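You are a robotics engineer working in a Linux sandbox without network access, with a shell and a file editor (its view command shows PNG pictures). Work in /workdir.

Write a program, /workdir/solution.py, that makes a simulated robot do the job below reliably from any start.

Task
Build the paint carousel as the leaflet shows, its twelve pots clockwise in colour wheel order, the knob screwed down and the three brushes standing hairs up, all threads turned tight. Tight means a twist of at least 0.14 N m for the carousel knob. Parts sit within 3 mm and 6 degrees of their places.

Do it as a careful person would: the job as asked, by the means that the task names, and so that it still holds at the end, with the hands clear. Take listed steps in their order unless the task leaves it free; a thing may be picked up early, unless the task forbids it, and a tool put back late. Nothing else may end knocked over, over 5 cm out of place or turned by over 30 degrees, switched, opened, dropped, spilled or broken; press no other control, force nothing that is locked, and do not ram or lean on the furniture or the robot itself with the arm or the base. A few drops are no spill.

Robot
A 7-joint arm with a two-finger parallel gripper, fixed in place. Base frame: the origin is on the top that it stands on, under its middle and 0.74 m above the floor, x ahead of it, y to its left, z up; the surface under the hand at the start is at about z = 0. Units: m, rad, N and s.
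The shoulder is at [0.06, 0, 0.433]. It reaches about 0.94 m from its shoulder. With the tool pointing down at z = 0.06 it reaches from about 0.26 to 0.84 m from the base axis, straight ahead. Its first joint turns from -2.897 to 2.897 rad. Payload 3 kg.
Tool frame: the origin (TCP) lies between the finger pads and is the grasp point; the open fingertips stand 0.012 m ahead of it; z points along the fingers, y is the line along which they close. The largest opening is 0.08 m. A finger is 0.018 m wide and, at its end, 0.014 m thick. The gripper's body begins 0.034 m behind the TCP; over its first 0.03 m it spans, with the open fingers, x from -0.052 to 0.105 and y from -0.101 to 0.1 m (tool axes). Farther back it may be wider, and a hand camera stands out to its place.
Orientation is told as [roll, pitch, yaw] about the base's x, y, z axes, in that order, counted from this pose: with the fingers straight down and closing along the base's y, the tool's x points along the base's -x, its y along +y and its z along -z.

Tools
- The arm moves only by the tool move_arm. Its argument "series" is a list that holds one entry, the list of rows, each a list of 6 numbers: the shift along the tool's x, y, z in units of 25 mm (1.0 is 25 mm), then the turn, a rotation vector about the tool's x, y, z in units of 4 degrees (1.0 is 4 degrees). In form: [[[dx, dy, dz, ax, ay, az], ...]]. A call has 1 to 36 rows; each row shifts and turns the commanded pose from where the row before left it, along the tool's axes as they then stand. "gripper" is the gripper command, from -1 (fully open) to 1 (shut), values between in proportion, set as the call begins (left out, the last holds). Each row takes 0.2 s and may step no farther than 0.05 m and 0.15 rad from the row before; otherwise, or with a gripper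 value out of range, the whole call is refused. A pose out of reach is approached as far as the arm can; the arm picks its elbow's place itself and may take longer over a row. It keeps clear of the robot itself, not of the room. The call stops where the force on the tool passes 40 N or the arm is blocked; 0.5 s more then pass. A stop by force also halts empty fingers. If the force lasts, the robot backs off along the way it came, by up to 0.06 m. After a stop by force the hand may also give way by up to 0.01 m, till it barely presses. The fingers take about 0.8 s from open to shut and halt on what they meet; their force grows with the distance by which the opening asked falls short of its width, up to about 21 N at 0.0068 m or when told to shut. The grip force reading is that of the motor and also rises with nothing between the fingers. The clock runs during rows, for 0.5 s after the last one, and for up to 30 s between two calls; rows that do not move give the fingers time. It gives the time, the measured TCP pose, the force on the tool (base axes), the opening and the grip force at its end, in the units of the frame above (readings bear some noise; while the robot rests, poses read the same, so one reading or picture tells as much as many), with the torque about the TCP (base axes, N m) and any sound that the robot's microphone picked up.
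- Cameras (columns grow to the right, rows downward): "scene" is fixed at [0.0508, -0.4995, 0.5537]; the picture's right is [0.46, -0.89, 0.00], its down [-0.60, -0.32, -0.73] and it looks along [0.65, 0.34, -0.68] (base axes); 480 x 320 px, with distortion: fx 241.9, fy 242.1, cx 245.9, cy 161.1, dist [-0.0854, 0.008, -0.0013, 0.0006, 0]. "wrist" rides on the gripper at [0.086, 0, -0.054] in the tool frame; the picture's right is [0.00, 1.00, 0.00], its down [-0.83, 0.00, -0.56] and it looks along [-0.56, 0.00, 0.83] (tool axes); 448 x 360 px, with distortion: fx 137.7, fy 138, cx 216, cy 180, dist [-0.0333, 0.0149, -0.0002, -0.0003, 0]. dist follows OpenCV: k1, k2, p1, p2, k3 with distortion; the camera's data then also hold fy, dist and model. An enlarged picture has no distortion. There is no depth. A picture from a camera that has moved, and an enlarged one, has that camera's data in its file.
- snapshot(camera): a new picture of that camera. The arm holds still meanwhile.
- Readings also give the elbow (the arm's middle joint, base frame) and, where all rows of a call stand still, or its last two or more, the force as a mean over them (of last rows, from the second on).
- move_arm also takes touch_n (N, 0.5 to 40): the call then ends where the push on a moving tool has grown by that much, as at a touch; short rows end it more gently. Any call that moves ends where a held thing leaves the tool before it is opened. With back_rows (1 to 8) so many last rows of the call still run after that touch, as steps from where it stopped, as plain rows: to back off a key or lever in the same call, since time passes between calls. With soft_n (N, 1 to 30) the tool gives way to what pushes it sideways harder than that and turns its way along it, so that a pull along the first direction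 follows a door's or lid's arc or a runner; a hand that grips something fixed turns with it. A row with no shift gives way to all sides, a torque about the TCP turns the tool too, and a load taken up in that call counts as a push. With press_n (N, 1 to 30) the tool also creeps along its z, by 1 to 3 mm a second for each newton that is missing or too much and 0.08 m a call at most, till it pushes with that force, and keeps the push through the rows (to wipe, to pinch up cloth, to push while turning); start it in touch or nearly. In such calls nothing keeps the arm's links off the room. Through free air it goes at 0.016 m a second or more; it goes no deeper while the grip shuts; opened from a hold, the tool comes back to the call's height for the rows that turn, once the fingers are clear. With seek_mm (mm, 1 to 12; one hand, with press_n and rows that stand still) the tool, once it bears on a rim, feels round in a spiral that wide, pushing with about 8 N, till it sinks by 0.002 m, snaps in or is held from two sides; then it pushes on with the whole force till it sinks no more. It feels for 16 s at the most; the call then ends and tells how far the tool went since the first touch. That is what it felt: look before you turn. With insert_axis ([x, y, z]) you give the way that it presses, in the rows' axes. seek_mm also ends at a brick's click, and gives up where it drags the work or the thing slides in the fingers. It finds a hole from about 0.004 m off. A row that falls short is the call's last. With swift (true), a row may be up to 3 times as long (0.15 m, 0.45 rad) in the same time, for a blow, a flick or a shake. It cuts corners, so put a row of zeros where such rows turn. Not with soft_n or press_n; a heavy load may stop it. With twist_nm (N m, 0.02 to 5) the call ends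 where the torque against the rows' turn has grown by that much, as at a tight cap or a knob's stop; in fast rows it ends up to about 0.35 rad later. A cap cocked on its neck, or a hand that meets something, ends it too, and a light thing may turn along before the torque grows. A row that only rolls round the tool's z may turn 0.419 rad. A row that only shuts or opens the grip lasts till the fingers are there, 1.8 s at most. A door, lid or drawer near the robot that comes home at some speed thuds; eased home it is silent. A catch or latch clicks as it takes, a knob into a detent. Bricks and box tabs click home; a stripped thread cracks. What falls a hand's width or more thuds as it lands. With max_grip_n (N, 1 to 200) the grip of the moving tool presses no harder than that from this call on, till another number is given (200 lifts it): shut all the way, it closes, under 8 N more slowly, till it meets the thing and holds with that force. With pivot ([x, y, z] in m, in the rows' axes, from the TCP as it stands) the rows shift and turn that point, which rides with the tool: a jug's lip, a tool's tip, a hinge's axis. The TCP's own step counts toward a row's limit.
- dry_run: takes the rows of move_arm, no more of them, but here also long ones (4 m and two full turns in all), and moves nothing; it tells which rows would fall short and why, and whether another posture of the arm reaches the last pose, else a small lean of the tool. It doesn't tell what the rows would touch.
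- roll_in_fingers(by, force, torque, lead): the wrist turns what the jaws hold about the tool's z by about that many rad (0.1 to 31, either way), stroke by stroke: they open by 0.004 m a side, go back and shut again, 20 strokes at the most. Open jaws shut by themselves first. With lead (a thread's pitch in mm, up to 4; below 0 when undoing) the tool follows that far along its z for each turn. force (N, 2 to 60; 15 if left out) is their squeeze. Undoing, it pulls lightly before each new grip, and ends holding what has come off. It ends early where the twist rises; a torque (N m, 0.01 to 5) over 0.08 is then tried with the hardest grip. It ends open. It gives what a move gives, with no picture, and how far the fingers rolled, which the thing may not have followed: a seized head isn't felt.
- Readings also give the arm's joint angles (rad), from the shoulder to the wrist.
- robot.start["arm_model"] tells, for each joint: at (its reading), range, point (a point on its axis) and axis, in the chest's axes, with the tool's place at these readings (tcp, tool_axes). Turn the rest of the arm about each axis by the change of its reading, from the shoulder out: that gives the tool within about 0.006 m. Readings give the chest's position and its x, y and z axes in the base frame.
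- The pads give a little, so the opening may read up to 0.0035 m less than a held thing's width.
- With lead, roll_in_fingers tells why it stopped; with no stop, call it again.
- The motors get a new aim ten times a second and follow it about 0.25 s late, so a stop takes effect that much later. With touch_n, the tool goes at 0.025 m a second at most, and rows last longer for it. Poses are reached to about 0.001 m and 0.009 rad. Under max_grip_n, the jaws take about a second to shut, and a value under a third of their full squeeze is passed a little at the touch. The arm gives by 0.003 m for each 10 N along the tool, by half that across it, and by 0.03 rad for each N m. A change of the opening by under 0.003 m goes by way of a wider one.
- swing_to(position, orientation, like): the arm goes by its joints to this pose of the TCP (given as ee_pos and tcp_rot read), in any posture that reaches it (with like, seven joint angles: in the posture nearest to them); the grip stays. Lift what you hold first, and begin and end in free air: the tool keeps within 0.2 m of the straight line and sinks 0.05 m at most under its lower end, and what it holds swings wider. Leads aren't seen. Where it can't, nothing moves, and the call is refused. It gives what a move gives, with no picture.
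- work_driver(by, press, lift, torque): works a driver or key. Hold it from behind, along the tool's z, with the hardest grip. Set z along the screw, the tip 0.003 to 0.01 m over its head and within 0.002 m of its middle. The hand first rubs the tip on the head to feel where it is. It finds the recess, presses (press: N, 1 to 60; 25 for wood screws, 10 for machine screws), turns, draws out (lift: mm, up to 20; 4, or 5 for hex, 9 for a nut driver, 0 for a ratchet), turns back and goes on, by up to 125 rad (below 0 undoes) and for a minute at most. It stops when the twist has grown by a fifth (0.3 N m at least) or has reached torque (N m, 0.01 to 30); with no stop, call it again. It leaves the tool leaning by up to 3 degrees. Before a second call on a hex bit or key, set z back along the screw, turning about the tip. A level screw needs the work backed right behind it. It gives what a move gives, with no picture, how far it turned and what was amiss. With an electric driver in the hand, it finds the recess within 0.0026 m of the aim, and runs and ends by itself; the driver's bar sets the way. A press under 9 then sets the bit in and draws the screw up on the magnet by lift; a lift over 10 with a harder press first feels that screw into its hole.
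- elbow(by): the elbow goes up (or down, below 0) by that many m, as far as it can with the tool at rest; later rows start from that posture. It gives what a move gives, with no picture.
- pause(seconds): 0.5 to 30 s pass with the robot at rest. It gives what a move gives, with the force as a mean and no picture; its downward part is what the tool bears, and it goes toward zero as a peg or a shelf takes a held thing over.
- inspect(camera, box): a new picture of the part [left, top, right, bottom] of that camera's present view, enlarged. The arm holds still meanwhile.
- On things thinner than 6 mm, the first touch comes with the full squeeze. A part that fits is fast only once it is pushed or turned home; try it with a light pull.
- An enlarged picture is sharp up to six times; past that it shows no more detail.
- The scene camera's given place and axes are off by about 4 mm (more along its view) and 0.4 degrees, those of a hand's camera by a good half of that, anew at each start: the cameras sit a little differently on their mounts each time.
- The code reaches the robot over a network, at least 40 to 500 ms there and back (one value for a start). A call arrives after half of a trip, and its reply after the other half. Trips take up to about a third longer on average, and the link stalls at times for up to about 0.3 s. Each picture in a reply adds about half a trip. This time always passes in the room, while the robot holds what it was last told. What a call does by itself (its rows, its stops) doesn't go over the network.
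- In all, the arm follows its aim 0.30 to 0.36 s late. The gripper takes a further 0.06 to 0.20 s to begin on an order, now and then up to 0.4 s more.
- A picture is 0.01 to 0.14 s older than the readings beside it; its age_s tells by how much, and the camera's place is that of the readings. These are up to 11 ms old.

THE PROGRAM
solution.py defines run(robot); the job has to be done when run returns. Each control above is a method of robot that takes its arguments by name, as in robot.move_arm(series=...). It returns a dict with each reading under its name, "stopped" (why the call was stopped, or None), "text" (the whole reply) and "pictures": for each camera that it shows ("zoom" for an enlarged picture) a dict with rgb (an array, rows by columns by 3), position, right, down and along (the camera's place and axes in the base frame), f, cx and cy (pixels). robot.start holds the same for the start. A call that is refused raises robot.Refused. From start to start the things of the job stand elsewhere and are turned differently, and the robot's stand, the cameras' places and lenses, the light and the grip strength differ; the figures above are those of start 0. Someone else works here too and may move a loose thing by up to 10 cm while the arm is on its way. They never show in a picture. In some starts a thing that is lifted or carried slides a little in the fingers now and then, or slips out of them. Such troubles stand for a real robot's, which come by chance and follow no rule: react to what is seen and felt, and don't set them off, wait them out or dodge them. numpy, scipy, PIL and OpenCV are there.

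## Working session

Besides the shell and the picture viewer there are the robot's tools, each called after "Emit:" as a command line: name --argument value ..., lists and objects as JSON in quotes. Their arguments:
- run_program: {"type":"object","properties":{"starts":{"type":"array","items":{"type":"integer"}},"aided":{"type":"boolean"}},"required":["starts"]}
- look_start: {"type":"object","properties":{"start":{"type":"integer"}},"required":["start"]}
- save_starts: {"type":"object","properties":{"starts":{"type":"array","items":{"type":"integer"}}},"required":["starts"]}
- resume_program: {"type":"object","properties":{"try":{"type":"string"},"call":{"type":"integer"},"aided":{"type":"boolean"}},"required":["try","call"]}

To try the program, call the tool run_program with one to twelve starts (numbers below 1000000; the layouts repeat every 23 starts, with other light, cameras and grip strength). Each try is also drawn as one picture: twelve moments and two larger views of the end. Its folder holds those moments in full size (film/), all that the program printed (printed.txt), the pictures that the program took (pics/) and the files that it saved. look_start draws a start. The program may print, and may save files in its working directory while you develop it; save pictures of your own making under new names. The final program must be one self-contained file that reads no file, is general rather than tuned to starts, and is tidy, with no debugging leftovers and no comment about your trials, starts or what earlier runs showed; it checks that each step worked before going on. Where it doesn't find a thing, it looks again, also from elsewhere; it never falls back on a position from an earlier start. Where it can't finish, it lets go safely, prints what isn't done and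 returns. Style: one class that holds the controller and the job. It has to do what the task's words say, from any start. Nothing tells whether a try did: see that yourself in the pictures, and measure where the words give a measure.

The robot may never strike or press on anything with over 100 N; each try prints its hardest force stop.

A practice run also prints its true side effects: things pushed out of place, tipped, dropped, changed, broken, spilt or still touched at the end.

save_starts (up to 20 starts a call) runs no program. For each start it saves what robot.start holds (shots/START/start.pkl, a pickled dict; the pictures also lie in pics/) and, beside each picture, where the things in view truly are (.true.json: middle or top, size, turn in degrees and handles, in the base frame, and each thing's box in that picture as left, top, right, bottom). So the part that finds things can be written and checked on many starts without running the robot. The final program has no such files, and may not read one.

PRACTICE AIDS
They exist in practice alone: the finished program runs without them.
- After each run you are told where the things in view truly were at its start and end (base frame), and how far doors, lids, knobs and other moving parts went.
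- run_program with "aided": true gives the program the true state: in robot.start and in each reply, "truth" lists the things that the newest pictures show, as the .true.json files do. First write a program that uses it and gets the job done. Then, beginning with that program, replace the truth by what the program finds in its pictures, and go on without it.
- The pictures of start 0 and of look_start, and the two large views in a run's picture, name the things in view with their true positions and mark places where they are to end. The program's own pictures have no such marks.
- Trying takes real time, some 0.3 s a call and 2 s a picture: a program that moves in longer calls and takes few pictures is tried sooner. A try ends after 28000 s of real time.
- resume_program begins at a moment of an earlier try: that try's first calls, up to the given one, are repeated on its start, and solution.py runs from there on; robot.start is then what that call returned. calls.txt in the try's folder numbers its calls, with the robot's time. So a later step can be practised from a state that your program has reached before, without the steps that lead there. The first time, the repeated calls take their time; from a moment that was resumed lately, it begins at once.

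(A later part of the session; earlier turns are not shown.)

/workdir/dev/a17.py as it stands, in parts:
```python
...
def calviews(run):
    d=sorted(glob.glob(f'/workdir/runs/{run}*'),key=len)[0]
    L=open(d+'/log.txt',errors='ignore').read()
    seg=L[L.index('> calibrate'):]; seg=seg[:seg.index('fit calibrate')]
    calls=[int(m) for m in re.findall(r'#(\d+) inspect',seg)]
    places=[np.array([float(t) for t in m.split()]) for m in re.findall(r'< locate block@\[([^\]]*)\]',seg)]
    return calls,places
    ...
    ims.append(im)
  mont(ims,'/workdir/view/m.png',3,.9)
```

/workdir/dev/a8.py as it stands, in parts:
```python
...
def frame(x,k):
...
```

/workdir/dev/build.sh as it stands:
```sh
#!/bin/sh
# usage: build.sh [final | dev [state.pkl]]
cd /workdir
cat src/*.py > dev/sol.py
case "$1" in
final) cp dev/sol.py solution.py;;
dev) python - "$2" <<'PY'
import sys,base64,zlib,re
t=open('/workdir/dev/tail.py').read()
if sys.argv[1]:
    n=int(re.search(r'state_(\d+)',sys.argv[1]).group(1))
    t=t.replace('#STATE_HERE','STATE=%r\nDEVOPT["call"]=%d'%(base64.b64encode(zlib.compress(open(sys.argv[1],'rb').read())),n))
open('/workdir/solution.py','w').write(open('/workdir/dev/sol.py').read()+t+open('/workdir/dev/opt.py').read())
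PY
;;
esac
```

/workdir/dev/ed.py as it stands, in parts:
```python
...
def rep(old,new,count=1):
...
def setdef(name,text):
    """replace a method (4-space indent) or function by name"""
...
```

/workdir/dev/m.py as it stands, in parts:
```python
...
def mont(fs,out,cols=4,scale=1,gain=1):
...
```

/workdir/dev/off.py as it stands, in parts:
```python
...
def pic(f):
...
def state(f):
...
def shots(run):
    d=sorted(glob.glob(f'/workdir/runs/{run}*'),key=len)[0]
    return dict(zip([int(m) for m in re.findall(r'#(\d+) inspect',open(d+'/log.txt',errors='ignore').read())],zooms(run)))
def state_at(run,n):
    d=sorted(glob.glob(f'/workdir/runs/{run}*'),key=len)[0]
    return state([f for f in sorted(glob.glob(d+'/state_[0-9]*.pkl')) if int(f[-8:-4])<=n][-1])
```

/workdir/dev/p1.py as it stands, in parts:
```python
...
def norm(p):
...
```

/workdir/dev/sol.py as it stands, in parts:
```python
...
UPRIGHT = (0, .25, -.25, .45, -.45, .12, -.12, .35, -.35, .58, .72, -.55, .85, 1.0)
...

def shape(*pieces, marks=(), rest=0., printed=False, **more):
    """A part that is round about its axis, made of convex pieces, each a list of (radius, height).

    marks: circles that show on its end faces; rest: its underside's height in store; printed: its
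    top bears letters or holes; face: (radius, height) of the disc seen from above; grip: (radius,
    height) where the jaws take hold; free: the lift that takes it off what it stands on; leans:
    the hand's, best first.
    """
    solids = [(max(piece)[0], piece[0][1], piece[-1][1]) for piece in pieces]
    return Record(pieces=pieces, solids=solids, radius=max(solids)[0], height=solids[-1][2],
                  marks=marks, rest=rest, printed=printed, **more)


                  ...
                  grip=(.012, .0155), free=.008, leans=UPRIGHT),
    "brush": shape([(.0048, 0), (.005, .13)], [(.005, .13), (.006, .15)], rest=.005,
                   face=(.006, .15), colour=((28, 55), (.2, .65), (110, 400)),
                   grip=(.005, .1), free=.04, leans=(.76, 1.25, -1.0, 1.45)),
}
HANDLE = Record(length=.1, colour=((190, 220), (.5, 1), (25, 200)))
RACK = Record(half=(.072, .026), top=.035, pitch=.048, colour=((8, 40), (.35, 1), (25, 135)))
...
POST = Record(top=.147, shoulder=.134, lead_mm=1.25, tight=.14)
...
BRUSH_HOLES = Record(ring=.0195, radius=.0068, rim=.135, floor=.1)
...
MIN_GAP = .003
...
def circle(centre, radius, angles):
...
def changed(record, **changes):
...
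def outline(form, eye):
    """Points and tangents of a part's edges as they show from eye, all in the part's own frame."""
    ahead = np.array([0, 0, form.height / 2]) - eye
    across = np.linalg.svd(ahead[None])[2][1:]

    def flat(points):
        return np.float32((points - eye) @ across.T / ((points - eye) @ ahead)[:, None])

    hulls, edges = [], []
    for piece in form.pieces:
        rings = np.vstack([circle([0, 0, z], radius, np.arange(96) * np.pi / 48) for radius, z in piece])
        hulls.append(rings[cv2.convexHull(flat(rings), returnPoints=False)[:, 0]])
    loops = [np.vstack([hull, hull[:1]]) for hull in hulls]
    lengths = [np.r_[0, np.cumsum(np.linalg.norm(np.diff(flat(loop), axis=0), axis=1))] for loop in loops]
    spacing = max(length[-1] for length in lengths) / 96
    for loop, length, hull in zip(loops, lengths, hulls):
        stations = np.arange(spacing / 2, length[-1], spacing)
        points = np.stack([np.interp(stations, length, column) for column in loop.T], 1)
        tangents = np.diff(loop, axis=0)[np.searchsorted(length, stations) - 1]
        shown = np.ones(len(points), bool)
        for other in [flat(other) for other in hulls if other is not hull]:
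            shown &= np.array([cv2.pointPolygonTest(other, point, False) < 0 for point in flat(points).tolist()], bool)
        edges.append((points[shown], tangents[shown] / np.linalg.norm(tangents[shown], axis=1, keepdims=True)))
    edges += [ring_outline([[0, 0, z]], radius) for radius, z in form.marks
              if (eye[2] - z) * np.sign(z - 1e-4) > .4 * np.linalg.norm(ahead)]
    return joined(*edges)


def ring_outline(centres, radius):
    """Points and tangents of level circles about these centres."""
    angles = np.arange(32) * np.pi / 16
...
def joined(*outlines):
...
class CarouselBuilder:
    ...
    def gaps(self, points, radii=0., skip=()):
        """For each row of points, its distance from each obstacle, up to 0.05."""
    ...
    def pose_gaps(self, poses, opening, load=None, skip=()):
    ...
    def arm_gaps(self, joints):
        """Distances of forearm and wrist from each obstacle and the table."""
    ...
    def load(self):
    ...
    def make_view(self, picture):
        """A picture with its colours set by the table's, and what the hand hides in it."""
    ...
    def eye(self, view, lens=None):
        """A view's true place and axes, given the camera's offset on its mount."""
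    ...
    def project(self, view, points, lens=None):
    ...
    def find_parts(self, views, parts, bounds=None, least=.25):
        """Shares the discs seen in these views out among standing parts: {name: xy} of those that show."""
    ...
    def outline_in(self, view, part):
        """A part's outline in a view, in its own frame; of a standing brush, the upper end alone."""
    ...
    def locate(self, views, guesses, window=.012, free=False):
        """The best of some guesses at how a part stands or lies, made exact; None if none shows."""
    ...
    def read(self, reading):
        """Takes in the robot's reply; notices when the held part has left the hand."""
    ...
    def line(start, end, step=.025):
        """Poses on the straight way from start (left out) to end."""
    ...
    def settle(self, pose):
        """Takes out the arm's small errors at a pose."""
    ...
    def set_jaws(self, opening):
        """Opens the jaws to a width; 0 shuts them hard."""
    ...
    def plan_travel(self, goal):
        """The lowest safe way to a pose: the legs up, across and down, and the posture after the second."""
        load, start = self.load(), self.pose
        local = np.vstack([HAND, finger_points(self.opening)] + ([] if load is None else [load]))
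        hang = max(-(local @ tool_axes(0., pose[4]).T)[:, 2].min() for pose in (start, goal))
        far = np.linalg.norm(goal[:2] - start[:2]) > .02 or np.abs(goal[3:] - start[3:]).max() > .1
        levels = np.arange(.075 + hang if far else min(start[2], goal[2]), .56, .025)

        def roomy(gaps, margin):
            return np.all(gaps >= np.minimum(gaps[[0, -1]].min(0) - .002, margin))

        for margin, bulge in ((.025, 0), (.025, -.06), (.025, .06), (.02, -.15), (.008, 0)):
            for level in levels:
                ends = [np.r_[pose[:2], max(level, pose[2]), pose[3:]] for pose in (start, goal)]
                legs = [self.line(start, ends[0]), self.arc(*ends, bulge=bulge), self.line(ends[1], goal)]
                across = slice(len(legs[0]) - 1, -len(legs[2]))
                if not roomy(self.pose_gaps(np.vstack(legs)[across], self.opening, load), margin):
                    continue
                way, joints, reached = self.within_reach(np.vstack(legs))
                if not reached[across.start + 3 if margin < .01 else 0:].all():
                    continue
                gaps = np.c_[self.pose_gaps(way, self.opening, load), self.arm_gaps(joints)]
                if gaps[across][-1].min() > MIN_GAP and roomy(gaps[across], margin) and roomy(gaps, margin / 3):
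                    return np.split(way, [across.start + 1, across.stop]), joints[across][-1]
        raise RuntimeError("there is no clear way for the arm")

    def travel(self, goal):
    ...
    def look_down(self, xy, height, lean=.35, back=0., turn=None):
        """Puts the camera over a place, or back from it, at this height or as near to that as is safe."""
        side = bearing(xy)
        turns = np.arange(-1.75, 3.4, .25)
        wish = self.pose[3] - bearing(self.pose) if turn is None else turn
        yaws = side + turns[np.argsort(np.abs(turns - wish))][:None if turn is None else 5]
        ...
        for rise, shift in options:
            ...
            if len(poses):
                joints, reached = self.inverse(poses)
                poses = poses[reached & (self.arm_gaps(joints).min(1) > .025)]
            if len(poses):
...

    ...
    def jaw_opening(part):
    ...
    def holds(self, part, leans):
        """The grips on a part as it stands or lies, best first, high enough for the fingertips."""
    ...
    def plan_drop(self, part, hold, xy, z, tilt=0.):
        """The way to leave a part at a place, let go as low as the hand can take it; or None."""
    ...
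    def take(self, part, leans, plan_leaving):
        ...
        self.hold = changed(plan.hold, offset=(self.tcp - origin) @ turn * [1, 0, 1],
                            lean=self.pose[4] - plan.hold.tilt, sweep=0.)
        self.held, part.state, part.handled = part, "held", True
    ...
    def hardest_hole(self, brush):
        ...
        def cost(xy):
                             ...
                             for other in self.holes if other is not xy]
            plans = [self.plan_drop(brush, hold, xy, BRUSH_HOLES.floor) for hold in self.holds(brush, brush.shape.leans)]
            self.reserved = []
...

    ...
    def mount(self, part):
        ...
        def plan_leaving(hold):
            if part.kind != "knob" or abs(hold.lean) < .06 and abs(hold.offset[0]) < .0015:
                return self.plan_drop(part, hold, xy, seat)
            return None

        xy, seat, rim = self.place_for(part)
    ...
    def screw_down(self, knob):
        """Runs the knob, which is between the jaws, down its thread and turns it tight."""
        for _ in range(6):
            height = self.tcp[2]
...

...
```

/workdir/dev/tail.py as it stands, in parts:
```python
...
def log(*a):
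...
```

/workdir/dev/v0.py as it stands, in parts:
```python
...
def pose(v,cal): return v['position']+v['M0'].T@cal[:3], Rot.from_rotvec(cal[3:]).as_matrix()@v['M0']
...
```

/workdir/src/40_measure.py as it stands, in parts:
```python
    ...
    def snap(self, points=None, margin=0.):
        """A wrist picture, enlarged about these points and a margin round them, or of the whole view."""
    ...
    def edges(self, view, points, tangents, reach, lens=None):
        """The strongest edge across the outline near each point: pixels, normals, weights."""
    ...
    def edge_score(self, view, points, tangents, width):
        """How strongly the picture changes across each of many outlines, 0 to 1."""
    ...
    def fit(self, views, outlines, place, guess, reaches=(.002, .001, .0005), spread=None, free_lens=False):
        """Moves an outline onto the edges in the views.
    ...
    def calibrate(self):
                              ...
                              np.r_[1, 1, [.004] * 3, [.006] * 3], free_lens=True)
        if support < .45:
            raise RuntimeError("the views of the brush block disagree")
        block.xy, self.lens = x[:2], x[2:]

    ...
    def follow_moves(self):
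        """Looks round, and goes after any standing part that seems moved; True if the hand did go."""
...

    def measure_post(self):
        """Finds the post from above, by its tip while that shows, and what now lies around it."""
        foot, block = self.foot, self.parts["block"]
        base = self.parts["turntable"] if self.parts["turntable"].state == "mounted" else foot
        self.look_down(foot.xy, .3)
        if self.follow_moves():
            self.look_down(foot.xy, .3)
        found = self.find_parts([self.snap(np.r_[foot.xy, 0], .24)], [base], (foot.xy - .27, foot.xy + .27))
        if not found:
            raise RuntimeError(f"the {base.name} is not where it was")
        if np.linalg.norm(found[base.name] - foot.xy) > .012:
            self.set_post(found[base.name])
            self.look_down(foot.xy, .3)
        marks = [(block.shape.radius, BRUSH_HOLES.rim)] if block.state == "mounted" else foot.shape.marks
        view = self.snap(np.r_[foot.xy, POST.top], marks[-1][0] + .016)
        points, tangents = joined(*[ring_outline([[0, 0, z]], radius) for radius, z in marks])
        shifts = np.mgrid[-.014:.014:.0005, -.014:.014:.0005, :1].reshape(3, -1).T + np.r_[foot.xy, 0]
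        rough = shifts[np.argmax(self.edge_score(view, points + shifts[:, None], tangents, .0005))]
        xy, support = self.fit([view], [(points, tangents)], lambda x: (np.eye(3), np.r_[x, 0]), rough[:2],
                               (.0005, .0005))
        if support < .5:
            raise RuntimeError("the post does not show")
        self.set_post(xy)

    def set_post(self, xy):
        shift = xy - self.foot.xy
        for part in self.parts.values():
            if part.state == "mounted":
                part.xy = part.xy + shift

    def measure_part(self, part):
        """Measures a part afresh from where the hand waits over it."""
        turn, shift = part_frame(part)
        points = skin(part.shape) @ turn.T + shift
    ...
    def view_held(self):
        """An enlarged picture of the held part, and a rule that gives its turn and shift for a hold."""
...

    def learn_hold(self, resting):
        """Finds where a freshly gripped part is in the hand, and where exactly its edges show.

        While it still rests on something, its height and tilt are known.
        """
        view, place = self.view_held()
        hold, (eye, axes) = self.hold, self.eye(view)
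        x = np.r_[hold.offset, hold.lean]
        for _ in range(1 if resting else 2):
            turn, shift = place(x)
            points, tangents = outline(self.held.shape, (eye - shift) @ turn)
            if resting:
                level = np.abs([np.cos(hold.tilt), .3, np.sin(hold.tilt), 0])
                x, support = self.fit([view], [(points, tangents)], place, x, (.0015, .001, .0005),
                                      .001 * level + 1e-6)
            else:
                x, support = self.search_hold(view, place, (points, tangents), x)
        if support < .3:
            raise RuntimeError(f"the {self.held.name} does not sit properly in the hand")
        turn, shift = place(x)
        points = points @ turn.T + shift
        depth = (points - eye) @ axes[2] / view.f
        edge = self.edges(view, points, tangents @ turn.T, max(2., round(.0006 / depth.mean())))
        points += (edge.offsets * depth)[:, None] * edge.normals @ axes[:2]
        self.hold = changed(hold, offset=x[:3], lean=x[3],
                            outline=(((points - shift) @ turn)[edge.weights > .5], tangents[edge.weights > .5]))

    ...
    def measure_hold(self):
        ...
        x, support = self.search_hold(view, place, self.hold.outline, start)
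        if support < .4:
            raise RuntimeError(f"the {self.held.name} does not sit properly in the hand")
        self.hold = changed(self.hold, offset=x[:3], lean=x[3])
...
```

```bash
cd /workdir; cp -r src dev/src_bak_1840; cd dev; cat > e1.py <<'E'
from ed import *
rep('''    "brush": shape([(.0048, 0), (.005, .13)], [(.005, .13), (.006, .15)], rest=.005,
                   face=(.006, .15), colour=((28, 55), (.2, .65), (110, 400)),
                   grip=(.005, .1), free=.04, leans=(.76, 1.25, -1.0, 1.45)),''',
'''    "brush": shape([(.0025, 0), (.0042, .0025), (.0048, .006), (.0053, .065), (.005, .106)],
                   [(.0052, .106), (.0052, .131)], [(.0051, .131), (.0063, .147), (.0055, .1495), (.004, .15)],
                   bands=[(.0052, .106), (.0052, .131)], rest=.005,
                   face=(.006, .15), colour=((28, 55), (.2, .65), (110, 400)),
                   grip=(.0052, .121), free=.04, leans=UPRIGHT),''')
rep('HANDLE = Record(length=.1,','HANDLE = Record(length=.106,')
rep('def shape(*pieces, marks=(), rest=0.','def shape(*pieces, marks=(), bands=(), rest=0.')
rep('''    marks: circles that show on its end faces; rest: its underside's height in store; printed: its
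    top bears letters or holes; face: (radius, height) of the disc seen from above; grip: (radius,
    height) where the jaws take hold; free: the lift that takes it off what it stands on; leans:
    the hand's, best first.''','''    marks, bands: circles that show on its end faces and round its side; rest: its underside's height
    in store; printed: its top bears letters or holes; face: (radius, height) of the disc seen from
    above; grip: (radius, height) where the jaws take hold; free: the lift that takes it off what it
    stands on; leans: the hand's, best first.''')
rep('marks=marks, rest=rest,','marks=marks, bands=bands, rest=rest,')
rep('''    """Points and tangents of a part's edges as they show from eye, all in the part's own frame."""
''','''    """Points and tangents of a part's edges as they show from eye, all in the part's own frame.

    The long sides of a slender part get few points, as they tell little about where it ends.
    """
''')
rep('''    lengths = [np.r_[0, np.cumsum(np.linalg.norm(np.diff(flat(loop), axis=0), axis=1))] for loop in loops]
''','''    sparse = min(1., 4 * form.radius / form.height)
    lengths = [np.r_[0, np.cumsum(np.linalg.norm(np.diff(flat(loop), axis=0), axis=1)
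                                  * np.where(np.abs(np.diff(loop[:, 2])) > .01, sparse, 1))] for loop in loops]
''')
rep('''> .4 * np.linalg.norm(ahead)]
    return joined(*edges)''','''> .4 * np.linalg.norm(ahead)]
    for radius, z in form.bands:
        points, tangents = ring_outline([[0, 0, z]], radius)
        shown = points[:, :2] @ eye[:2] > .15 * radius * np.linalg.norm(ahead)
        edges.append((points[shown], tangents[shown]))
    return joined(*edges)''')
setdef('learn_hold','''
    def learn_hold(self, resting):
        """Finds where a freshly gripped part is in the hand, and where exactly its edges show."""
        view, place = self.view_held()
        hold, (eye, axes) = self.hold, self.eye(view)
        x = np.r_[hold.offset, hold.lean]
        for _ in range(2):
            turn, shift = place(x)
            points, tangents = outline(self.held.shape, (eye - shift) @ turn)
            found, support = self.search_hold(view, place, (points, tangents), x, resting)
            if support > .3:
                x = found
                if resting:
                    break
            resting = False
        if support <= .3:
            raise RuntimeError(f"the {self.held.name} does not sit properly in the hand")
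        turn, shift = place(x)
        points = points @ turn.T + shift
        depth = (points - eye) @ axes[2] / view.f
        edge = self.edges(view, points, tangents @ turn.T, max(2., round(.0006 / depth.mean())))
        points += (edge.offsets * depth)[:, None] * edge.normals @ axes[:2]
        self.hold = changed(hold, offset=x[:3], lean=x[3],
                            outline=(((points - shift) @ turn)[edge.weights > .5], tangents[edge.weights > .5]))
''')
setdef('search_hold','''
    def search_hold(self, view, place, shown, start, resting=False):
        """The offset and lean, near a start, at which the held part's outline meets its edges; and the support.

        While the part still rests on something, its height and tilt are known.
        """
        def doubt(change):
            return np.abs(change) @ [4, 0, 4, .2]

        if resting:
            level = np.array([np.cos(self.hold.tilt), 0, np.sin(self.hold.tilt), 0])
            changes, spread = np.outer(np.arange(-.004, .0041, .0005), level), np.abs(level) / 1e3 + [0, .0003, 0, 0]
        else:
            tilt, step = {"pot": (.4, .08), "turntable": (.4, .08), "brush": (.3, .012)}.get(self.held.kind, (0, 1))
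            changes = np.mgrid[-.009:.0121:.001, :1, -.006:.0121:.002, -tilt:tilt + .001:step].reshape(4, -1).T
            spread = np.array([.003, .0003, .001, .01 if tilt else 1e-4])
        turns, shifts = map(np.array, zip(*map(place, start + changes)))
        turns = turns.transpose(0, 2, 1)
        scores = self.edge_score(view, shown[0] @ turns + shifts[:, None], shown[1] @ turns, .0007) - doubt(changes)
        fits = [self.fit([view], [shown], place, start + change, (.001, .0005, .0005), spread + 1e-6)
                for change in changes[np.argsort(-scores)[:5]]]
        return max(fits, key=lambda fit: fit[1] - 2 * doubt(fit[0] - start))
''')
rep('''        view, place = self.view_held()
        start = np.r_[self.hold.offset, self.hold.lean]
''','''        if self.hold.outline is None:
            self.learn_hold(False)
            return True
        view, place = self.view_held()
        start = np.r_[self.hold.offset, self.hold.lean]
''')
rep('''lean=self.pose[4] - plan.hold.tilt, sweep=0.)''','''lean=self.pose[4] - plan.hold.tilt, sweep=0., outline=None)''')
rep('if support < .45:\n            raise RuntimeError("the views','if support < .4:\n            raise RuntimeError("the views')
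setdef('measure_post','''
    def measure_post(self):
        """Finds the post from above, and what now lies around it; searches wider if it has been moved."""
        foot = self.foot
        self.look_down(foot.xy, .3)
        if self.follow_moves():
            self.look_down(foot.xy, .3)
        xy = self.sight_post(foot.xy)
        for base in [self.parts[name] for name in ("block", "turntable", "foot")]:
            if xy is None and base.state == "mounted":
                found = self.find_parts([self.snap(np.r_[foot.xy, 0], .24)], [base], (foot.xy - .27, foot.xy + .27))
                if found:
                    self.look_down(found[base.name], .3)
                    xy = self.sight_post(found[base.name])
        if xy is None:
            raise RuntimeError("the post does not show")
        shift = xy - foot.xy
        for part in self.parts.values():
            if part.state == "mounted":
                part.xy = part.xy + shift

    def sight_post(self, near):
        """The post's exact place near a guess, by its tip or by the block on it; None if it is not there."""
        block = self.parts["block"]
        marks = [(block.shape.radius, BRUSH_HOLES.rim)] if block.state == "mounted" else self.foot.shape.marks
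        view = self.snap(np.r_[near, POST.top], marks[-1][0] + .016)
        points, tangents = joined(*[ring_outline([[0, 0, z]], radius) for radius, z in marks])
        shifts = np.mgrid[-.014:.014:.0005, -.014:.014:.0005, :1].reshape(3, -1).T + np.r_[near, 0]
        rough = shifts[np.argmax(self.edge_score(view, points + shifts[:, None], tangents, .0005))]
        xy, support = self.fit([view], [(points, tangents)], lambda x: (np.eye(3), np.r_[x, 0]), rough[:2],
                               (.0005, .0005))
        return xy if support > .5 else None
''')
setdef('set_post','')
rep('''                gaps = np.c_[self.pose_gaps(way, self.opening, load), self.arm_gaps(joints)]
                if gaps[across][-1].min() > MIN_GAP and roomy(gaps[across], margin) and roomy(gaps, margin / 3):
''','''                gaps = np.c_[self.pose_gaps(way, self.opening, load), self.arm_gaps(joints)]
                between = np.vstack([start] + [self.line(*pair, .02) for pair in zip([start, *way], [*way, goal])])
                if (gaps[across][-1].min() > MIN_GAP and roomy(gaps[across], margin) and roomy(gaps, margin / 3)
                        and roomy(self.pose_gaps(between, self.opening, load), margin / 4)):
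''')
rep('''poses = poses[reached & (self.arm_gaps(joints).min(1) > .025)]''','''poses = poses[reached & (joints[:, 5] > .1) & (self.arm_gaps(joints).min(1) > .025)]''')
rep('''            if part.kind != "knob" or abs(hold.lean) < .06 and abs(hold.offset[0]) < .0015:
                return self.plan_drop(part, hold, xy, seat)
            return None
''','''            return self.plan_drop(part, hold, xy, seat) if part.kind != "knob" or abs(hold.lean) < .06 else None
''')
rep('''        """Runs the knob, which is between the jaws, down its thread and turns it tight."""
''','''        """Lets the knob settle on the post, runs it down its thread and turns it tight."""
        self.set_jaws(self.jaw_opening(knob))
        self.settle(np.r_[knob.xy, self.pose[2:]])
''')
rep('''for hold in self.holds(brush, brush.shape.leans)]''','''for hold in self.holds(brush, UPRIGHT[:5])]''')
E
python e1.py; grep -n "^$" -A1 ../src/40_measure.py | head -0; sh build.sh; python -c "
from off import *
import json
t=json.load(open(glob.glob('/workdir/shots/0/pics/*wrist.true.json')[0]))
for th in (t['things'] if isinstance(t,dict) else t):
    if 'brush' in th['name']: print(th)
"; for s in 30 32 34 36 39 43 45; do grep -a -c "step brush" ../runs/035_start$s/log.txt; done; ls ../runs/035_start30; tail -3 ../runs/035_start30/calls.txt
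```

```text
20
4
12
20
10
3
15
calls.txt
f0021_fit_part.jpg
f0023_fit_part.jpg
f0025_fit_part.jpg
f0027_fit_part.jpg
f0029_fit_part.jpg
f0033_fit_part.jpg
f0035_fit_part.jpg
f0039_measure_post.jpg
f0044_fit_part.jpg
f0049_learn_hold.jpg
f0054_measure_hold.jpg
f0057_measure_hold.jpg
f0066_fit_part.jpg
f0070_measure_post.jpg
f0075_fit_part.jpg
f0079_learn_hold.jpg
f0085_measure_hold.jpg
f0092_fit_part.jpg
f0096_measure_post.jpg
f0101_fit_part.jpg
f0104_learn_hold.jpg
f0110_measure_hold.jpg
f0117_fit_part.jpg
f0122_measure_post.jpg
f0128_fit_part.jpg
f0133_learn_hold.jpg
f0139_measure_hold.jpg
f0152_fit_part.jpg
f0157_measure_post.jpg
f0161_fit_part.jpg
f0167_learn_hold.jpg
f0173_measure_hold.jpg
f0180_fit_part.jpg
f0184_fit_part.jpg
f0190_fit_part.jpg
f0193_measure_post.jpg
f0197_fit_part.jpg
f0202_learn_hold.jpg
f0208_measure_hold.jpg
f0211_measure_hold.jpg
f0221_fit_part.jpg
f0225_measure_post.jpg
f0230_fit_part.jpg
f0237_learn_hold.jpg
f0242_measure_hold.jpg
f0245_measure_hold.jpg
f0252_fit_part.jpg
f0257_fit_part.jpg
f0262_learn_hold.jpg
f0267_measure_hold.jpg
f0270_measure_hold.jpg
f0279_fit_part.jpg
f0284_fit_part.jpg
f0288_learn_hold.jpg
f0293_measure_hold.jpg
f0296_measure_hold.jpg
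f0298_measure_hold.jpg
f0314_fit_part.jpg
f0316_read_block.jpg
f0320_fit_part.jpg
f0328_search_hold.jpg
f0332_measure_hold.jpg
f0332_search_hold.jpg
f0334_measure_hold.jpg
f0339_measure_hold.jpg
f0347_fit_part.jpg
f0350_read_block.jpg
f0356_fit_part.jpg
f0363_search_hold.jpg
f0367_measure_hold.jpg
f0367_search_hold.jpg
f0369_measure_hold.jpg
f0369_search_hold.jpg
f0374_measure_hold.jpg
f0374_search_hold.jpg
f0378_measure_hold.jpg
f0378_search_hold.jpg
f0390_measure_post.jpg
f0392_read_wheel.jpg
f0404_read_block.jpg
f0409_fit_part.jpg
f0415_search_hold.jpg
f0419_measure_hold.jpg
f0424_measure_hold.jpg
f0428_measure_hold.jpg
f0428_search_hold.jpg
f0434_measure_hold.jpg
f0443_measure_post.jpg
f0445_read_wheel.jpg
f0470_read_block.jpg
f0475_fit_part.jpg
f0482_search_hold.jpg
f0486_measure_hold.jpg
f0496_measure_post.jpg
f0498_read_wheel.jpg
f0512_read_block.jpg
f0518_fit_part.jpg
f0525_search_hold.jpg
f0528_measure_hold.jpg
f0533_measure_hold.jpg
f0535_measure_hold.jpg
f0538_measure_hold.jpg
f0540_measure_hold.jpg
f0543_measure_hold.jpg
f0545_measure_hold.jpg
f0548_measure_hold.jpg
f0550_measure_hold.jpg
f0550_search_hold.jpg
f0553_measure_hold.jpg
f0562_fit_part.jpg
f0565_read_block.jpg
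f0574_measure_post.jpg
f0576_read_wheel.jpg
f0592_read_block.jpg
f0598_fit_part.jpg
f0606_search_hold.jpg
f0610_measure_hold.jpg
f0610_search_hold.jpg
f0612_measure_hold.jpg
f0612_search_hold.jpg
f0614_measure_hold.jpg
f0614_search_hold.jpg
f0616_measure_hold.jpg
f0616_search_hold.jpg
f0621_measure_hold.jpg
f0621_search_hold.jpg
f0624_measure_hold.jpg
f0624_search_hold.jpg
f0627_measure_hold.jpg
f0627_search_hold.jpg
f0630_measure_hold.jpg
f0630_search_hold.jpg
f0638_measure_hold.jpg
f0638_search_hold.jpg
f0640_measure_hold.jpg
f0640_search_hold.jpg
f0642_measure_hold.jpg
f0642_search_hold.jpg
f0651_measure_post.jpg
f0653_read_wheel.jpg
f0666_read_block.jpg
f0671_fit_part.jpg
f0678_search_hold.jpg
f0683_measure_hold.jpg
f0692_measure_hold.jpg
f0692_search_hold.jpg
f0694_measure_hold.jpg
f0705_measure_post.jpg
f0707_read_wheel.jpg
f0720_read_block.jpg
f0726_fit_part.jpg
f0733_search_hold.jpg
f0738_measure_hold.jpg
f0743_measure_hold.jpg
f0745_measure_hold.jpg
f0748_measure_hold.jpg
f0750_measure_hold.jpg
f0753_measure_hold.jpg
f0755_measure_hold.jpg
f0758_measure_hold.jpg
f0760_measure_hold.jpg
f0763_measure_hold.jpg
f0765_measure_hold.jpg
f0768_measure_hold.jpg
f0770_measure_hold.jpg
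f0776_measure_hold.jpg
f0787_measure_post.jpg
f0789_read_wheel.jpg
f0798_read_block.jpg
f0805_fit_part.jpg
f0813_search_hold.jpg
f0816_measure_hold.jpg
f0821_measure_hold.jpg
f0823_measure_hold.jpg
f0826_measure_hold.jpg
f0828_measure_hold.jpg
f0831_measure_hold.jpg
f0833_measure_hold.jpg
f0836_measure_hold.jpg
f0838_measure_hold.jpg
f0841_measure_hold.jpg
f0843_measure_hold.jpg
f0846_measure_hold.jpg
f0848_measure_hold.jpg
f0854_measure_hold.jpg
f0865_measure_post.jpg
f0867_read_wheel.jpg
f0876_read_block.jpg
f0883_fit_part.jpg
f0890_search_hold.jpg
f0893_measure_hold.jpg
f0893_search_hold.jpg
f0895_measure_hold.jpg
f0900_measure_hold.jpg
f0900_search_hold.jpg
f0903_measure_hold.jpg
f0907_measure_hold.jpg
f0907_search_hold.jpg
f0915_measure_hold.jpg
f0915_search_hold.jpg
f0917_measure_hold.jpg
f0927_measure_post.jpg
f0929_read_wheel.jpg
film
film.png
log.txt
pics
printed.txt
solution.py
state_0000.pkl
state_0035.pkl
state_0066.pkl
state_0221.pkl
state_0252.pkl
state_0279.pkl
state_0314.pkl
state_0347.pkl
state_0392.pkl
state_0402.pkl
state_0445.pkl
state_0466.pkl
state_0498.pkl
state_0508.pkl
state_0562.pkl
state_0576.pkl
state_0588.pkl
state_0653.pkl
state_0664.pkl
state_0707.pkl
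state_0716.pkl
state_0789.pkl
state_0796.pkl
state_0867.pkl
state_0874.pkl
state_0929.pkl
940 1659.7 s move_arm
941 1659.9 s inspect
942 1667.2 s move_arm
```

```bash
cd /workdir; ls shots | tr '\n' ' '; ls shots/0/pics; python -c "
import json
t=json.load(open('shots/0/pics/000_scene.true.json'))
for th in (t['things'] if isinstance(t,dict) else t):
    if 'brush' in th['name']: print(th)
"; head -30 dev/mk23.py; sed -n 1,60p dev/sim.py
```

```text
0 1 10 11 12 13 14 15 16 17 18 19 2 20 21 22 23 24 25 3 4 46 5 6 7 8 9 000_scene.json
000_scene.png
000_scene.true.json
000_wrist.json
000_wrist.png
000_wrist.true.json
# states after the survey for all layouts (old surveys, uncalibrated lens; truth where known)
from q1 import *
import pickle
for s in range(int(sys.argv[1]),23,2):
    st=pickle.load(open(f'/workdir/shots/{s}/start.pkl','rb')); c=sol.CarouselBuilder(NS(start=st))
    V=[c.make_view(und(p)) for az,ps in survey(s) for p in ps]
    c.map_room(V); m0=c.leaflet.middle; c.fit_leaflet(V); c.find_all(V); T=truth(s); bad={}
    for n,p in c.parts.items():
        t=T.get(NM.get(n,n))
        if p.xy is None: bad[n]='lost'
        elif t is not None and np.linalg.norm(p.xy-t[:2])>.012: bad[n]=round(np.linalg.norm(p.xy-t[:2])*1e3)
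        if t is not None: c.adopt(p,sol.changed(p,xy=t[:2]))
    c.foot.state='mounted'; L=c.leaflet
    print(s,'leaf shift %.3f %.3f post along %.3f gap %.3f'%((L.middle-m0)@L.back,(L.middle-m0)@L.along,(c.foot.xy-L.middle)@L.along,(L.middle-c.foot.xy)@L.back),bad,flush=True)
    pickle.dump({k:v for k,v in vars(c).items() if k not in('robot','reading')},open(f'/workdir/dev/st{s}.pkl','wb'))
# offline planner test with a teleporting robot
from off import *
import time
class Sim(CarouselBuilder):
    def at(s,pose):
        j,r=s.inverse(pose[None]); s.pose,s.tcp,s.joints,s.axes=pose.copy(),pose[:3].copy(),j[0],tool_axes(pose[3],pose[4]); return r[0]
    def follow(s,poses,**k):
        s.path+=np.linalg.norm(np.diff(np.vstack([s.pose,poses])[:,:3],axis=0),axis=1).sum()
        if not s.at(np.array(poses[-1])): s.notes.append('unreached %s'%s.pose)
        return True
    def set_jaws(s,w): s.opening=w
    def grip(s,p): s.opening=2*p.shape.grip[0]
    def follow_moves(s): return False
    def measure_part(s,p): pass
    def learn_hold(s,r): pass
    def measure_hold(s): return False
    def measure_post(s): s.look_down(s.foot.xy,.3)
    def sits(s,p,xy,z,t=0): s.look_down(xy,z+p.shape.height+.15+p.shape.radius/2,0,.12); return True
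    def read_wheel(s):
        s.look_down(s.foot.xy,.3); s.pockets=s.foot.xy+.1*heading(np.arctan2(*s.leaflet.back[::-1])+s.a0-np.arange(12)*np.pi/6)
    def read_block(s):
        s.look_down(s.foot.xy,.3)
        s.holes=[xy for xy in s.foot.xy+.0195*heading(s.a1+np.arange(3)*2*np.pi/3) if all(np.linalg.norm(xy-b.xy)>.015 for b in s.brushes if b.state=='mounted')]
    def screw_down(s,k):
        pose=np.r_[s.foot.xy,.1525,bearing(s.foot.xy)+.5,0]; s.opening=.04; s.back_out(); s.travel(pose+[0,0,.05,0,0]); s.sits(k,k.xy,k.z); s.twist=.2
        ps=np.tile(pose,(20,1)); ps[:,3]+=np.linspace(-3,3,20); j,r=s.inverse(ps)
        g=min(s.pose_gaps(ps,.04,skip=['knob','foot','block']).min(),s.arm_gaps(j[r]).min())
        if g<.015: s.notes.append('roll gap %.3f'%g)
    def move_aside(s,p): s.notes.append('aside '+p.name); super().move_aside(p)
    def find(s,p): raise RuntimeError('lost '+p.name)
    def plan_move(s,p,l,f):
        r=super().plan_move(p,l,f)
        if r and (r.cost>5 or r.hold.sweep): s.notes.append('%s take %.1f%s'%(p.name,r.cost,' SW'*bool(r.hold.sweep)))
        return r
    def bring(s,f):
        r=super().bring(f)
        if r.cost>7: s.notes.append('%s leave %.1f z%.3f l%.2f'%(s.held.name,r.cost,r.z,r.pose[4]))
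        return r
def sim(n,seed=0):
    c=Sim.__new__(Sim); c.__dict__.update(pickle.load(open(f'/workdir/dev/st{n}.pkl','rb')))
    for p in c.parts.values(): p.shape=SHAPES[p.kind]
    g=np.random.default_rng(seed+100*n); c.a0,c.a1=g.uniform(-.26,.26),g.uniform(0,2.1)
    c.reserved=[]
    c.notes,c.path,c.reading,c.robot=[],0,{'stopped':None,'ft_force':[0,0,0]},NS(Refused=KeyError)
    c.at(np.r_[.45,0,.4,0,0]); return c
if __name__=="__main__":
    import sol; sol.MAX_TRIES=3
    import io,contextlib
    for n in map(int,sys.argv[2:]):
        c=sim(n,int(sys.argv[1])); t=time.time(); o=io.StringIO()
        with contextlib.redirect_stdout(o): c.build()
        L=list(dict.fromkeys(l[:70] for l in o.getvalue().split('\n') if l and 'is built' not in l))
        print(n,'%.0fs'%(time.time()-t),list(dict.fromkeys(c.notes)),L,flush=True)
```

```bash
cd /workdir; head -c 1500 shots/0/pics/000_scene.true.json; echo; python -c "
import json
t=json.load(open('shots/0/pics/000_scene.true.json'))
print([th['name'] for th in (t['things'] if isinstance(t,dict) else t)])
"; grep -n "def truth" -A10 dev/q1.py dev/*.py | head -30
```

```text
{"time_s": 0.0, "things": [{"name": "carousel foot", "centre": [0.583, 0.042, 0.074], "size": [0.149, 0.149, 0.147], "yaw": 143.0, "tilt": 0, "foot_top_z": [0.0, 0.147], "box": [163, 105, 204, 153]}, {"name": "bronze washer", "centre": [0.498, 0.292, 0.014], "size": [0.052, 0.052, 0.005], "yaw": -122.0, "tilt": 0, "foot_top_z": [0.012, 0.017], "box": [114, 126, 127, 136]}, {"name": "pot turntable", "centre": [0.681, 0.431, 0.024], "size": [0.252, 0.252, 0.048], "yaw": 63.0, "tilt": 0, "foot_top_z": [0.0, 0.048], "box": [103, 89, 159, 120]}, {"name": "red paint pot", "centre": [0.452, -0.007, 0.023], "size": [0.034, 0.034, 0.046], "yaw": -112.0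, "tilt": 0, "foot_top_z": [0.0, 0.046], "box": [163, 152, 176, 169]}, {"name": "coral paint pot", "centre": [0.126, -0.32, 0.023], "size": [0.034, 0.034, 0.046], "yaw": 92.0, "tilt": 0, "foot_top_z": [0.0, 0.046], "box": [174, 293, 196, 318]}, {"name": "orange paint pot", "centre": [0.337, 0.085, 0.023], "size": [0.034, 0.034, 0.046], "yaw": -108.0, "tilt": 0, "foot_top_z": [0.0, 0.046], "box": [116, 164, 131, 181]}, {"name": "amber paint pot", "centre": [0.257, -0.402, 0.023], "size": [0.034, 0.034, 0.046], "yaw": 137.0, "tilt": 0, "foot_top_z": [0.0, 0.046], "box": [243, 257, 259, 280]}, {"name": "yellow paint pot", "centre": [0.301, -0.244, 0.023], "size": [0.034, 0.034, 0.046], "yaw": 110.0, "tilt": 0, "foot_top_z": [0.0, 0.046], "box": [196, 214, 211, 235]}, {"name": "lime paint pot", "centre": [0.301, 0.022, 0.023], "size": [0.034
['carousel foot', 'bronze washer', 'pot turntable', 'red paint pot', 'coral paint pot', 'orange paint pot', 'amber paint pot', 'yellow paint pot', 'lime paint pot', 'green paint pot', 'teal paint pot', 'blue paint pot', 'indigo paint pot', 'violet paint pot', 'magenta paint pot', 'spacer sleeve']
dev/data.py:3:def truth(s):
dev/data.py-4-    T={}
dev/data.py-5-    for k in range(s%23,70,23):
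dev/data.py-6-        for f in glob.glob(f'/workdir/shots/{k}/pics/*.true.json'):
dev/data.py-7-            for t in json.load(open(f))['things']: T[t['name'].replace(' paint pot','')]=np.array(t['centre'])
dev/data.py-8-    return T
dev/data.py-9-POTS='red coral orange amber yellow lime green teal blue indigo violet magenta'.split()
--
dev/lib0.py:55:    def truth(s,o=None): return {t['name']:t for t in (o or s.o).get('truth',[])}
dev/lib0.py-56-def G(w): return 1-w/0.04
```

```bash
cd /workdir; grep -h -o '"name": "[^"]*"' shots/*/pics/*.true.json | sort | uniq -c; grep -a -h "TRUE" runs/035_start30/log.txt | grep -a -i brush | head -3 | cut -c1-300;  grep -a "locate brush" runs/035_start3[06]/log.txt | head -30 | cut -c1-140
```

```text
     54 "name": "amber paint pot"
     52 "name": "blue paint pot"
     52 "name": "bronze washer"
     12 "name": "brush block"
     54 "name": "carousel foot"
     52 "name": "coral paint pot"
     54 "name": "green paint pot"
     54 "name": "indigo paint pot"
     54 "name": "lime paint pot"
     54 "name": "magenta paint pot"
     52 "name": "orange paint pot"
     54 "name": "pot turntable"
     52 "name": "red paint pot"
     52 "name": "spacer sleeve"
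      2 "name": "stencil brush"
     54 "name": "teal paint pot"
     52 "name": "violet paint pot"
     54 "name": "yellow paint pot"
runs/035_start30/log.txt:          < locate brush 1@[ 0.38   -0.1438] z0.0050 t0.00 f-0.53 s0.88  
runs/035_start30/log.txt:        < locate brush 1@[0.5436 0.1028] z0.1000 t0.00 f-1.26 s0.75  
runs/035_start30/log.txt:          < locate brush 2@[ 0.4084 -0.1054] z0.0050 t0.00 f0.27 s0.85  
runs/035_start30/log.txt:        < locate brush 2@[0.6752 0.3597] z0.0031 t1.57 f1.96 s0.54  
runs/035_start30/log.txt:          < locate brush 2@[0.6754 0.3593] z0.0031 t1.57 f1.97 s0.46  
runs/035_start30/log.txt:        < locate brush 2@[0.6576 0.3684] z0.0000 t1.57 f1.43 s0.37  
runs/035_start30/log.txt:          < locate brush 2@[0.6585 0.3813] z0.0000 t1.57 f1.44 s0.67  
runs/035_start30/log.txt:        < locate brush 2@[0.6683 0.374 ] z0.0000 t1.57 f1.87 s0.51  
runs/035_start30/log.txt:          < locate brush 2@[0.6646 0.386 ] z0.0000 t1.57 f1.87 s0.54  
runs/035_start30/log.txt:        < locate brush 2@[0.5276 0.1342] z0.1000 t0.00 f0.11 s0.74  
runs/035_start30/log.txt:          < locate brush 3@[ 0.4372 -0.0669] z0.0050 t0.00 f-2.39 s0.67  
runs/035_start30/log.txt:        < locate brush 3@[0.6857 0.3603] z0.0000 t1.57 f2.23 s0.43  
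runs/035_start30/log.txt:          < locate brush 3@[0.6759 0.3722] z0.0000 t1.57 f2.23 s0.42  
runs/035_start30/log.txt:        < locate brush 3@[0.6467 0.3871] z0.0050 t1.62 f0.56 s0.55  
runs/035_start30/log.txt:          < locate brush 3@[0.659 0.395] z0.0050 t1.62 f0.56 s0.64  
runs/035_start30/log.txt:        < locate brush 3@[0.6722 0.4167] z0.0000 t1.57 f-2.05 s0.53  
runs/035_start30/log.txt:          < locate brush 3@[0.6657 0.405 ] z0.0000 t1.57 f-2.05 s0.54  
runs/035_start30/log.txt:        < locate brush 3@[0.6809 0.4069] z0.0000 t1.57 f-2.58 s0.60  
runs/035_start30/log.txt:          < locate brush 3@[0.6684 0.3999] z0.0000 t1.57 f-2.58 s0.55  
runs/035_start30/log.txt:        < locate brush 3@[0.6845 0.3988] z0.0000 t1.57 f-3.00 s0.56  
runs/035_start36/log.txt:          < locate brush 1@[0.6625 0.437 ] z0.0050 t0.00 f1.59 s0.78  
runs/035_start36/log.txt:        < locate brush 1@[0.2484 0.3016] z0.1000 t0.00 f-0.51 s0.83  
runs/035_start36/log.txt:          < locate brush 2@[0.6171 0.4534] z0.0050 t0.00 f-1.28 s0.86  
runs/035_start36/log.txt:        < locate brush 2@[ 0.5187 -0.0221] z0.0090 t1.57 f-0.52 s0.57  
runs/035_start36/log.txt:          < locate brush 2@[ 0.5252 -0.0256] z0.0090 t1.57 f-0.52 s0.73  
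runs/035_start36/log.txt:        < locate brush 2@[0.3986 0.0392] z0.0050 t1.57 f0.19 s0.52  
runs/035_start36/log.txt:          < locate brush 2@[0.4062 0.0407] z0.0050 t1.57 f0.19 s0.66  
runs/035_start36/log.txt:        < locate brush 2@[0.4205 0.0418] z0.0000 t1.57 f0.18 s0.64  
runs/035_start36/log.txt:          < locate brush 2@[0.4226 0.0418] z0.0000 t1.57 f0.19 s0.59  
runs/035_start36/log.txt:        < locate brush 2@[0.267  0.3191] z0.1000 t0.00 f2.59 s0.52  
```

```bash
cd /workdir/dev; cat > a20.py <<'E'
from off import *
ims=[]
for d in sorted(glob.glob('/workdir/runs/03[345]_start*')):
    run=d.split('/')[-1]
    L=open(d+'/log.txt',errors='ignore').read()
    if '> calibrate' not in L: continue
    calls=[int(m) for m in re.findall(r'#(\d+) inspect',L[:L.index('> map_room')])]
    st=sorted(glob.glob(d+'/state_[0-9]*.pkl'))
    if len(st)<2: continue
    c=state(st[1]); F=shots(run); c.opening=.08
    V=[c.make_view(pic(F[n])) for n in calls]
    for b in c.brushes:
        m=re.search(r'< locate %s@\[([^\]]*)\] z0.005'%b.name,L)
        ref=np.array([float(t) for t in m.group(1).split()]) if m else np.full(2,np.nan)
        def quality(view):
            point = np.r_[b.xy, b.shape.face[1]]
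            column, row = np.int32(c.project(view, point))
            shown = 0 <= row < len(view.clear) and 0 <= column < view.clear.shape[1] and view.clear[row, column]
            return shown * view.f / np.linalg.norm(point - view.position)**3
        v=max(V,key=quality)
        f=c.locate([v],[b],.02)
        print(run,b.name,'rack err',((b.xy-ref)*1e3).round(1),'sharp',f and ((f.xy-b.xy)*1e3).round(1),'err',f and ((f.xy-ref)*1e3).round(1),f and round(f.score,2))
        if b.name=='brush 2':
            im=np.clip(v.rgb,0,255).astype('uint8'); u=np.int32(c.project(v,np.r_[b.xy,.08])); im=cv2.resize(im,None,fx=2,fy=2)
            if f:
                P,_=c.outline_in(v,f)
                for q in c.project(v,P+np.r_[f.xy,f.z]): cv2.circle(im,tuple(int(round(2*t+.5)) for t in q),0,(255,0,255),-1)
            im=cv2.copyMakeBorder(im,150,150,150,150,0); ims.append(im[2*u[1]:2*u[1]+300,2*u[0]:2*u[0]+300])
mont([i for i in ims if i.shape[:2]==(300,300)],'/workdir/view/m.png',5,.9)
E
python a20.py
```

```text
034_start37 brush 1 rack err [nan nan] sharp [ 5.7 -8.9] err [nan nan] 0.86
034_start37 brush 2 rack err [nan nan] sharp [ 3.5 -8.5] err [nan nan] 0.82
034_start37 brush 3 rack err [nan nan] sharp [ 2.4 -6.9] err [nan nan] 0.81
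035_start28 brush 1 rack err [nan nan] sharp [ 7. 11.] err [nan nan] 0.79
035_start28 brush 2 rack err [nan nan] sharp [ 7.9 12.2] err [nan nan] 0.72
035_start28 brush 3 rack err [nan nan] sharp [ 7.9 14.1] err [nan nan] 0.75
035_start30 brush 1 rack err [-3.6  1. ] sharp [ 2.7 -2.5] err [-0.9 -1.6] 0.73
035_start30 brush 2 rack err [-2.4  0.4] sharp [ 1.6 -1.9] err [-0.8 -1.5] 0.9
035_start30 brush 3 rack err [-1.6 -0.3] sharp [ 0.7 -1. ] err [-1.  -1.2] 0.83
035_start32 brush 1 rack err [ -9.4 -14.5] sharp [ 9.6 13.5] err [ 0.2 -1.1] 0.77
035_start32 brush 2 rack err [nan nan] sharp [ 9.4 10.8] err [nan nan] 0.73
035_start32 brush 3 rack err [nan nan] sharp [9.9 8.8] err [nan nan] 0.73
035_start34 brush 1 rack err [-9.1  0.4] sharp [ 9.5 -1. ] err [ 0.4 -0.6] 0.76
035_start34 brush 2 rack err [nan nan] sharp [ 8.1 -1.2] err [nan nan] 0.87
035_start34 brush 3 rack err [nan nan] sharp [ 6.5 -1.7] err [nan nan] 0.81
035_start36 brush 1 rack err [ -8.4 -12.4] sharp [ 7.7 12.6] err [-0.7  0.2] 0.74
035_start36 brush 2 rack err [ -8.1 -12.4] sharp [ 8.1 12.7] err [0.  0.3] 0.72
035_start36 brush 3 rack err [ -9.1 -11.7] sharp [ 8.5 12.8] err [-0.6  1.1] 0.83
035_start39 brush 1 rack err [-6.7 -0.2] sharp [ 6.8 -0. ] err [ 0.  -0.2] 0.84
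035_start39 brush 2 rack err [nan nan] sharp [ 4.9 -0.3] err [nan nan] 0.72
035_start39 brush 3 rack err [nan nan] sharp [ 2.5 -1. ] err [nan nan] 0.92
035_start43 brush 1 rack err [ -9.1 -10.9] sharp [ 7.9 12.7] err [-1.2  1.8] 0.75
035_start43 brush 2 rack err [nan nan] sharp [ 7.5 10.8] err [nan nan] 0.72
035_start43 brush 3 rack err [nan nan] sharp [7.8 9.1] err [nan nan] 0.74
035_start45 brush 1 rack err [-8.1  1.2] sharp [ 7.4 -0. ] err [-0.7  1.2] 0.93
035_start45 brush 2 rack err [ 495.5 -298.2] sharp [ 7.8 -0.2] err [ 503.3 -298.4] 0.9
035_start45 brush 3 rack err [nan nan] sharp [ 7.1 -0.9] err [nan nan] 0.84
```

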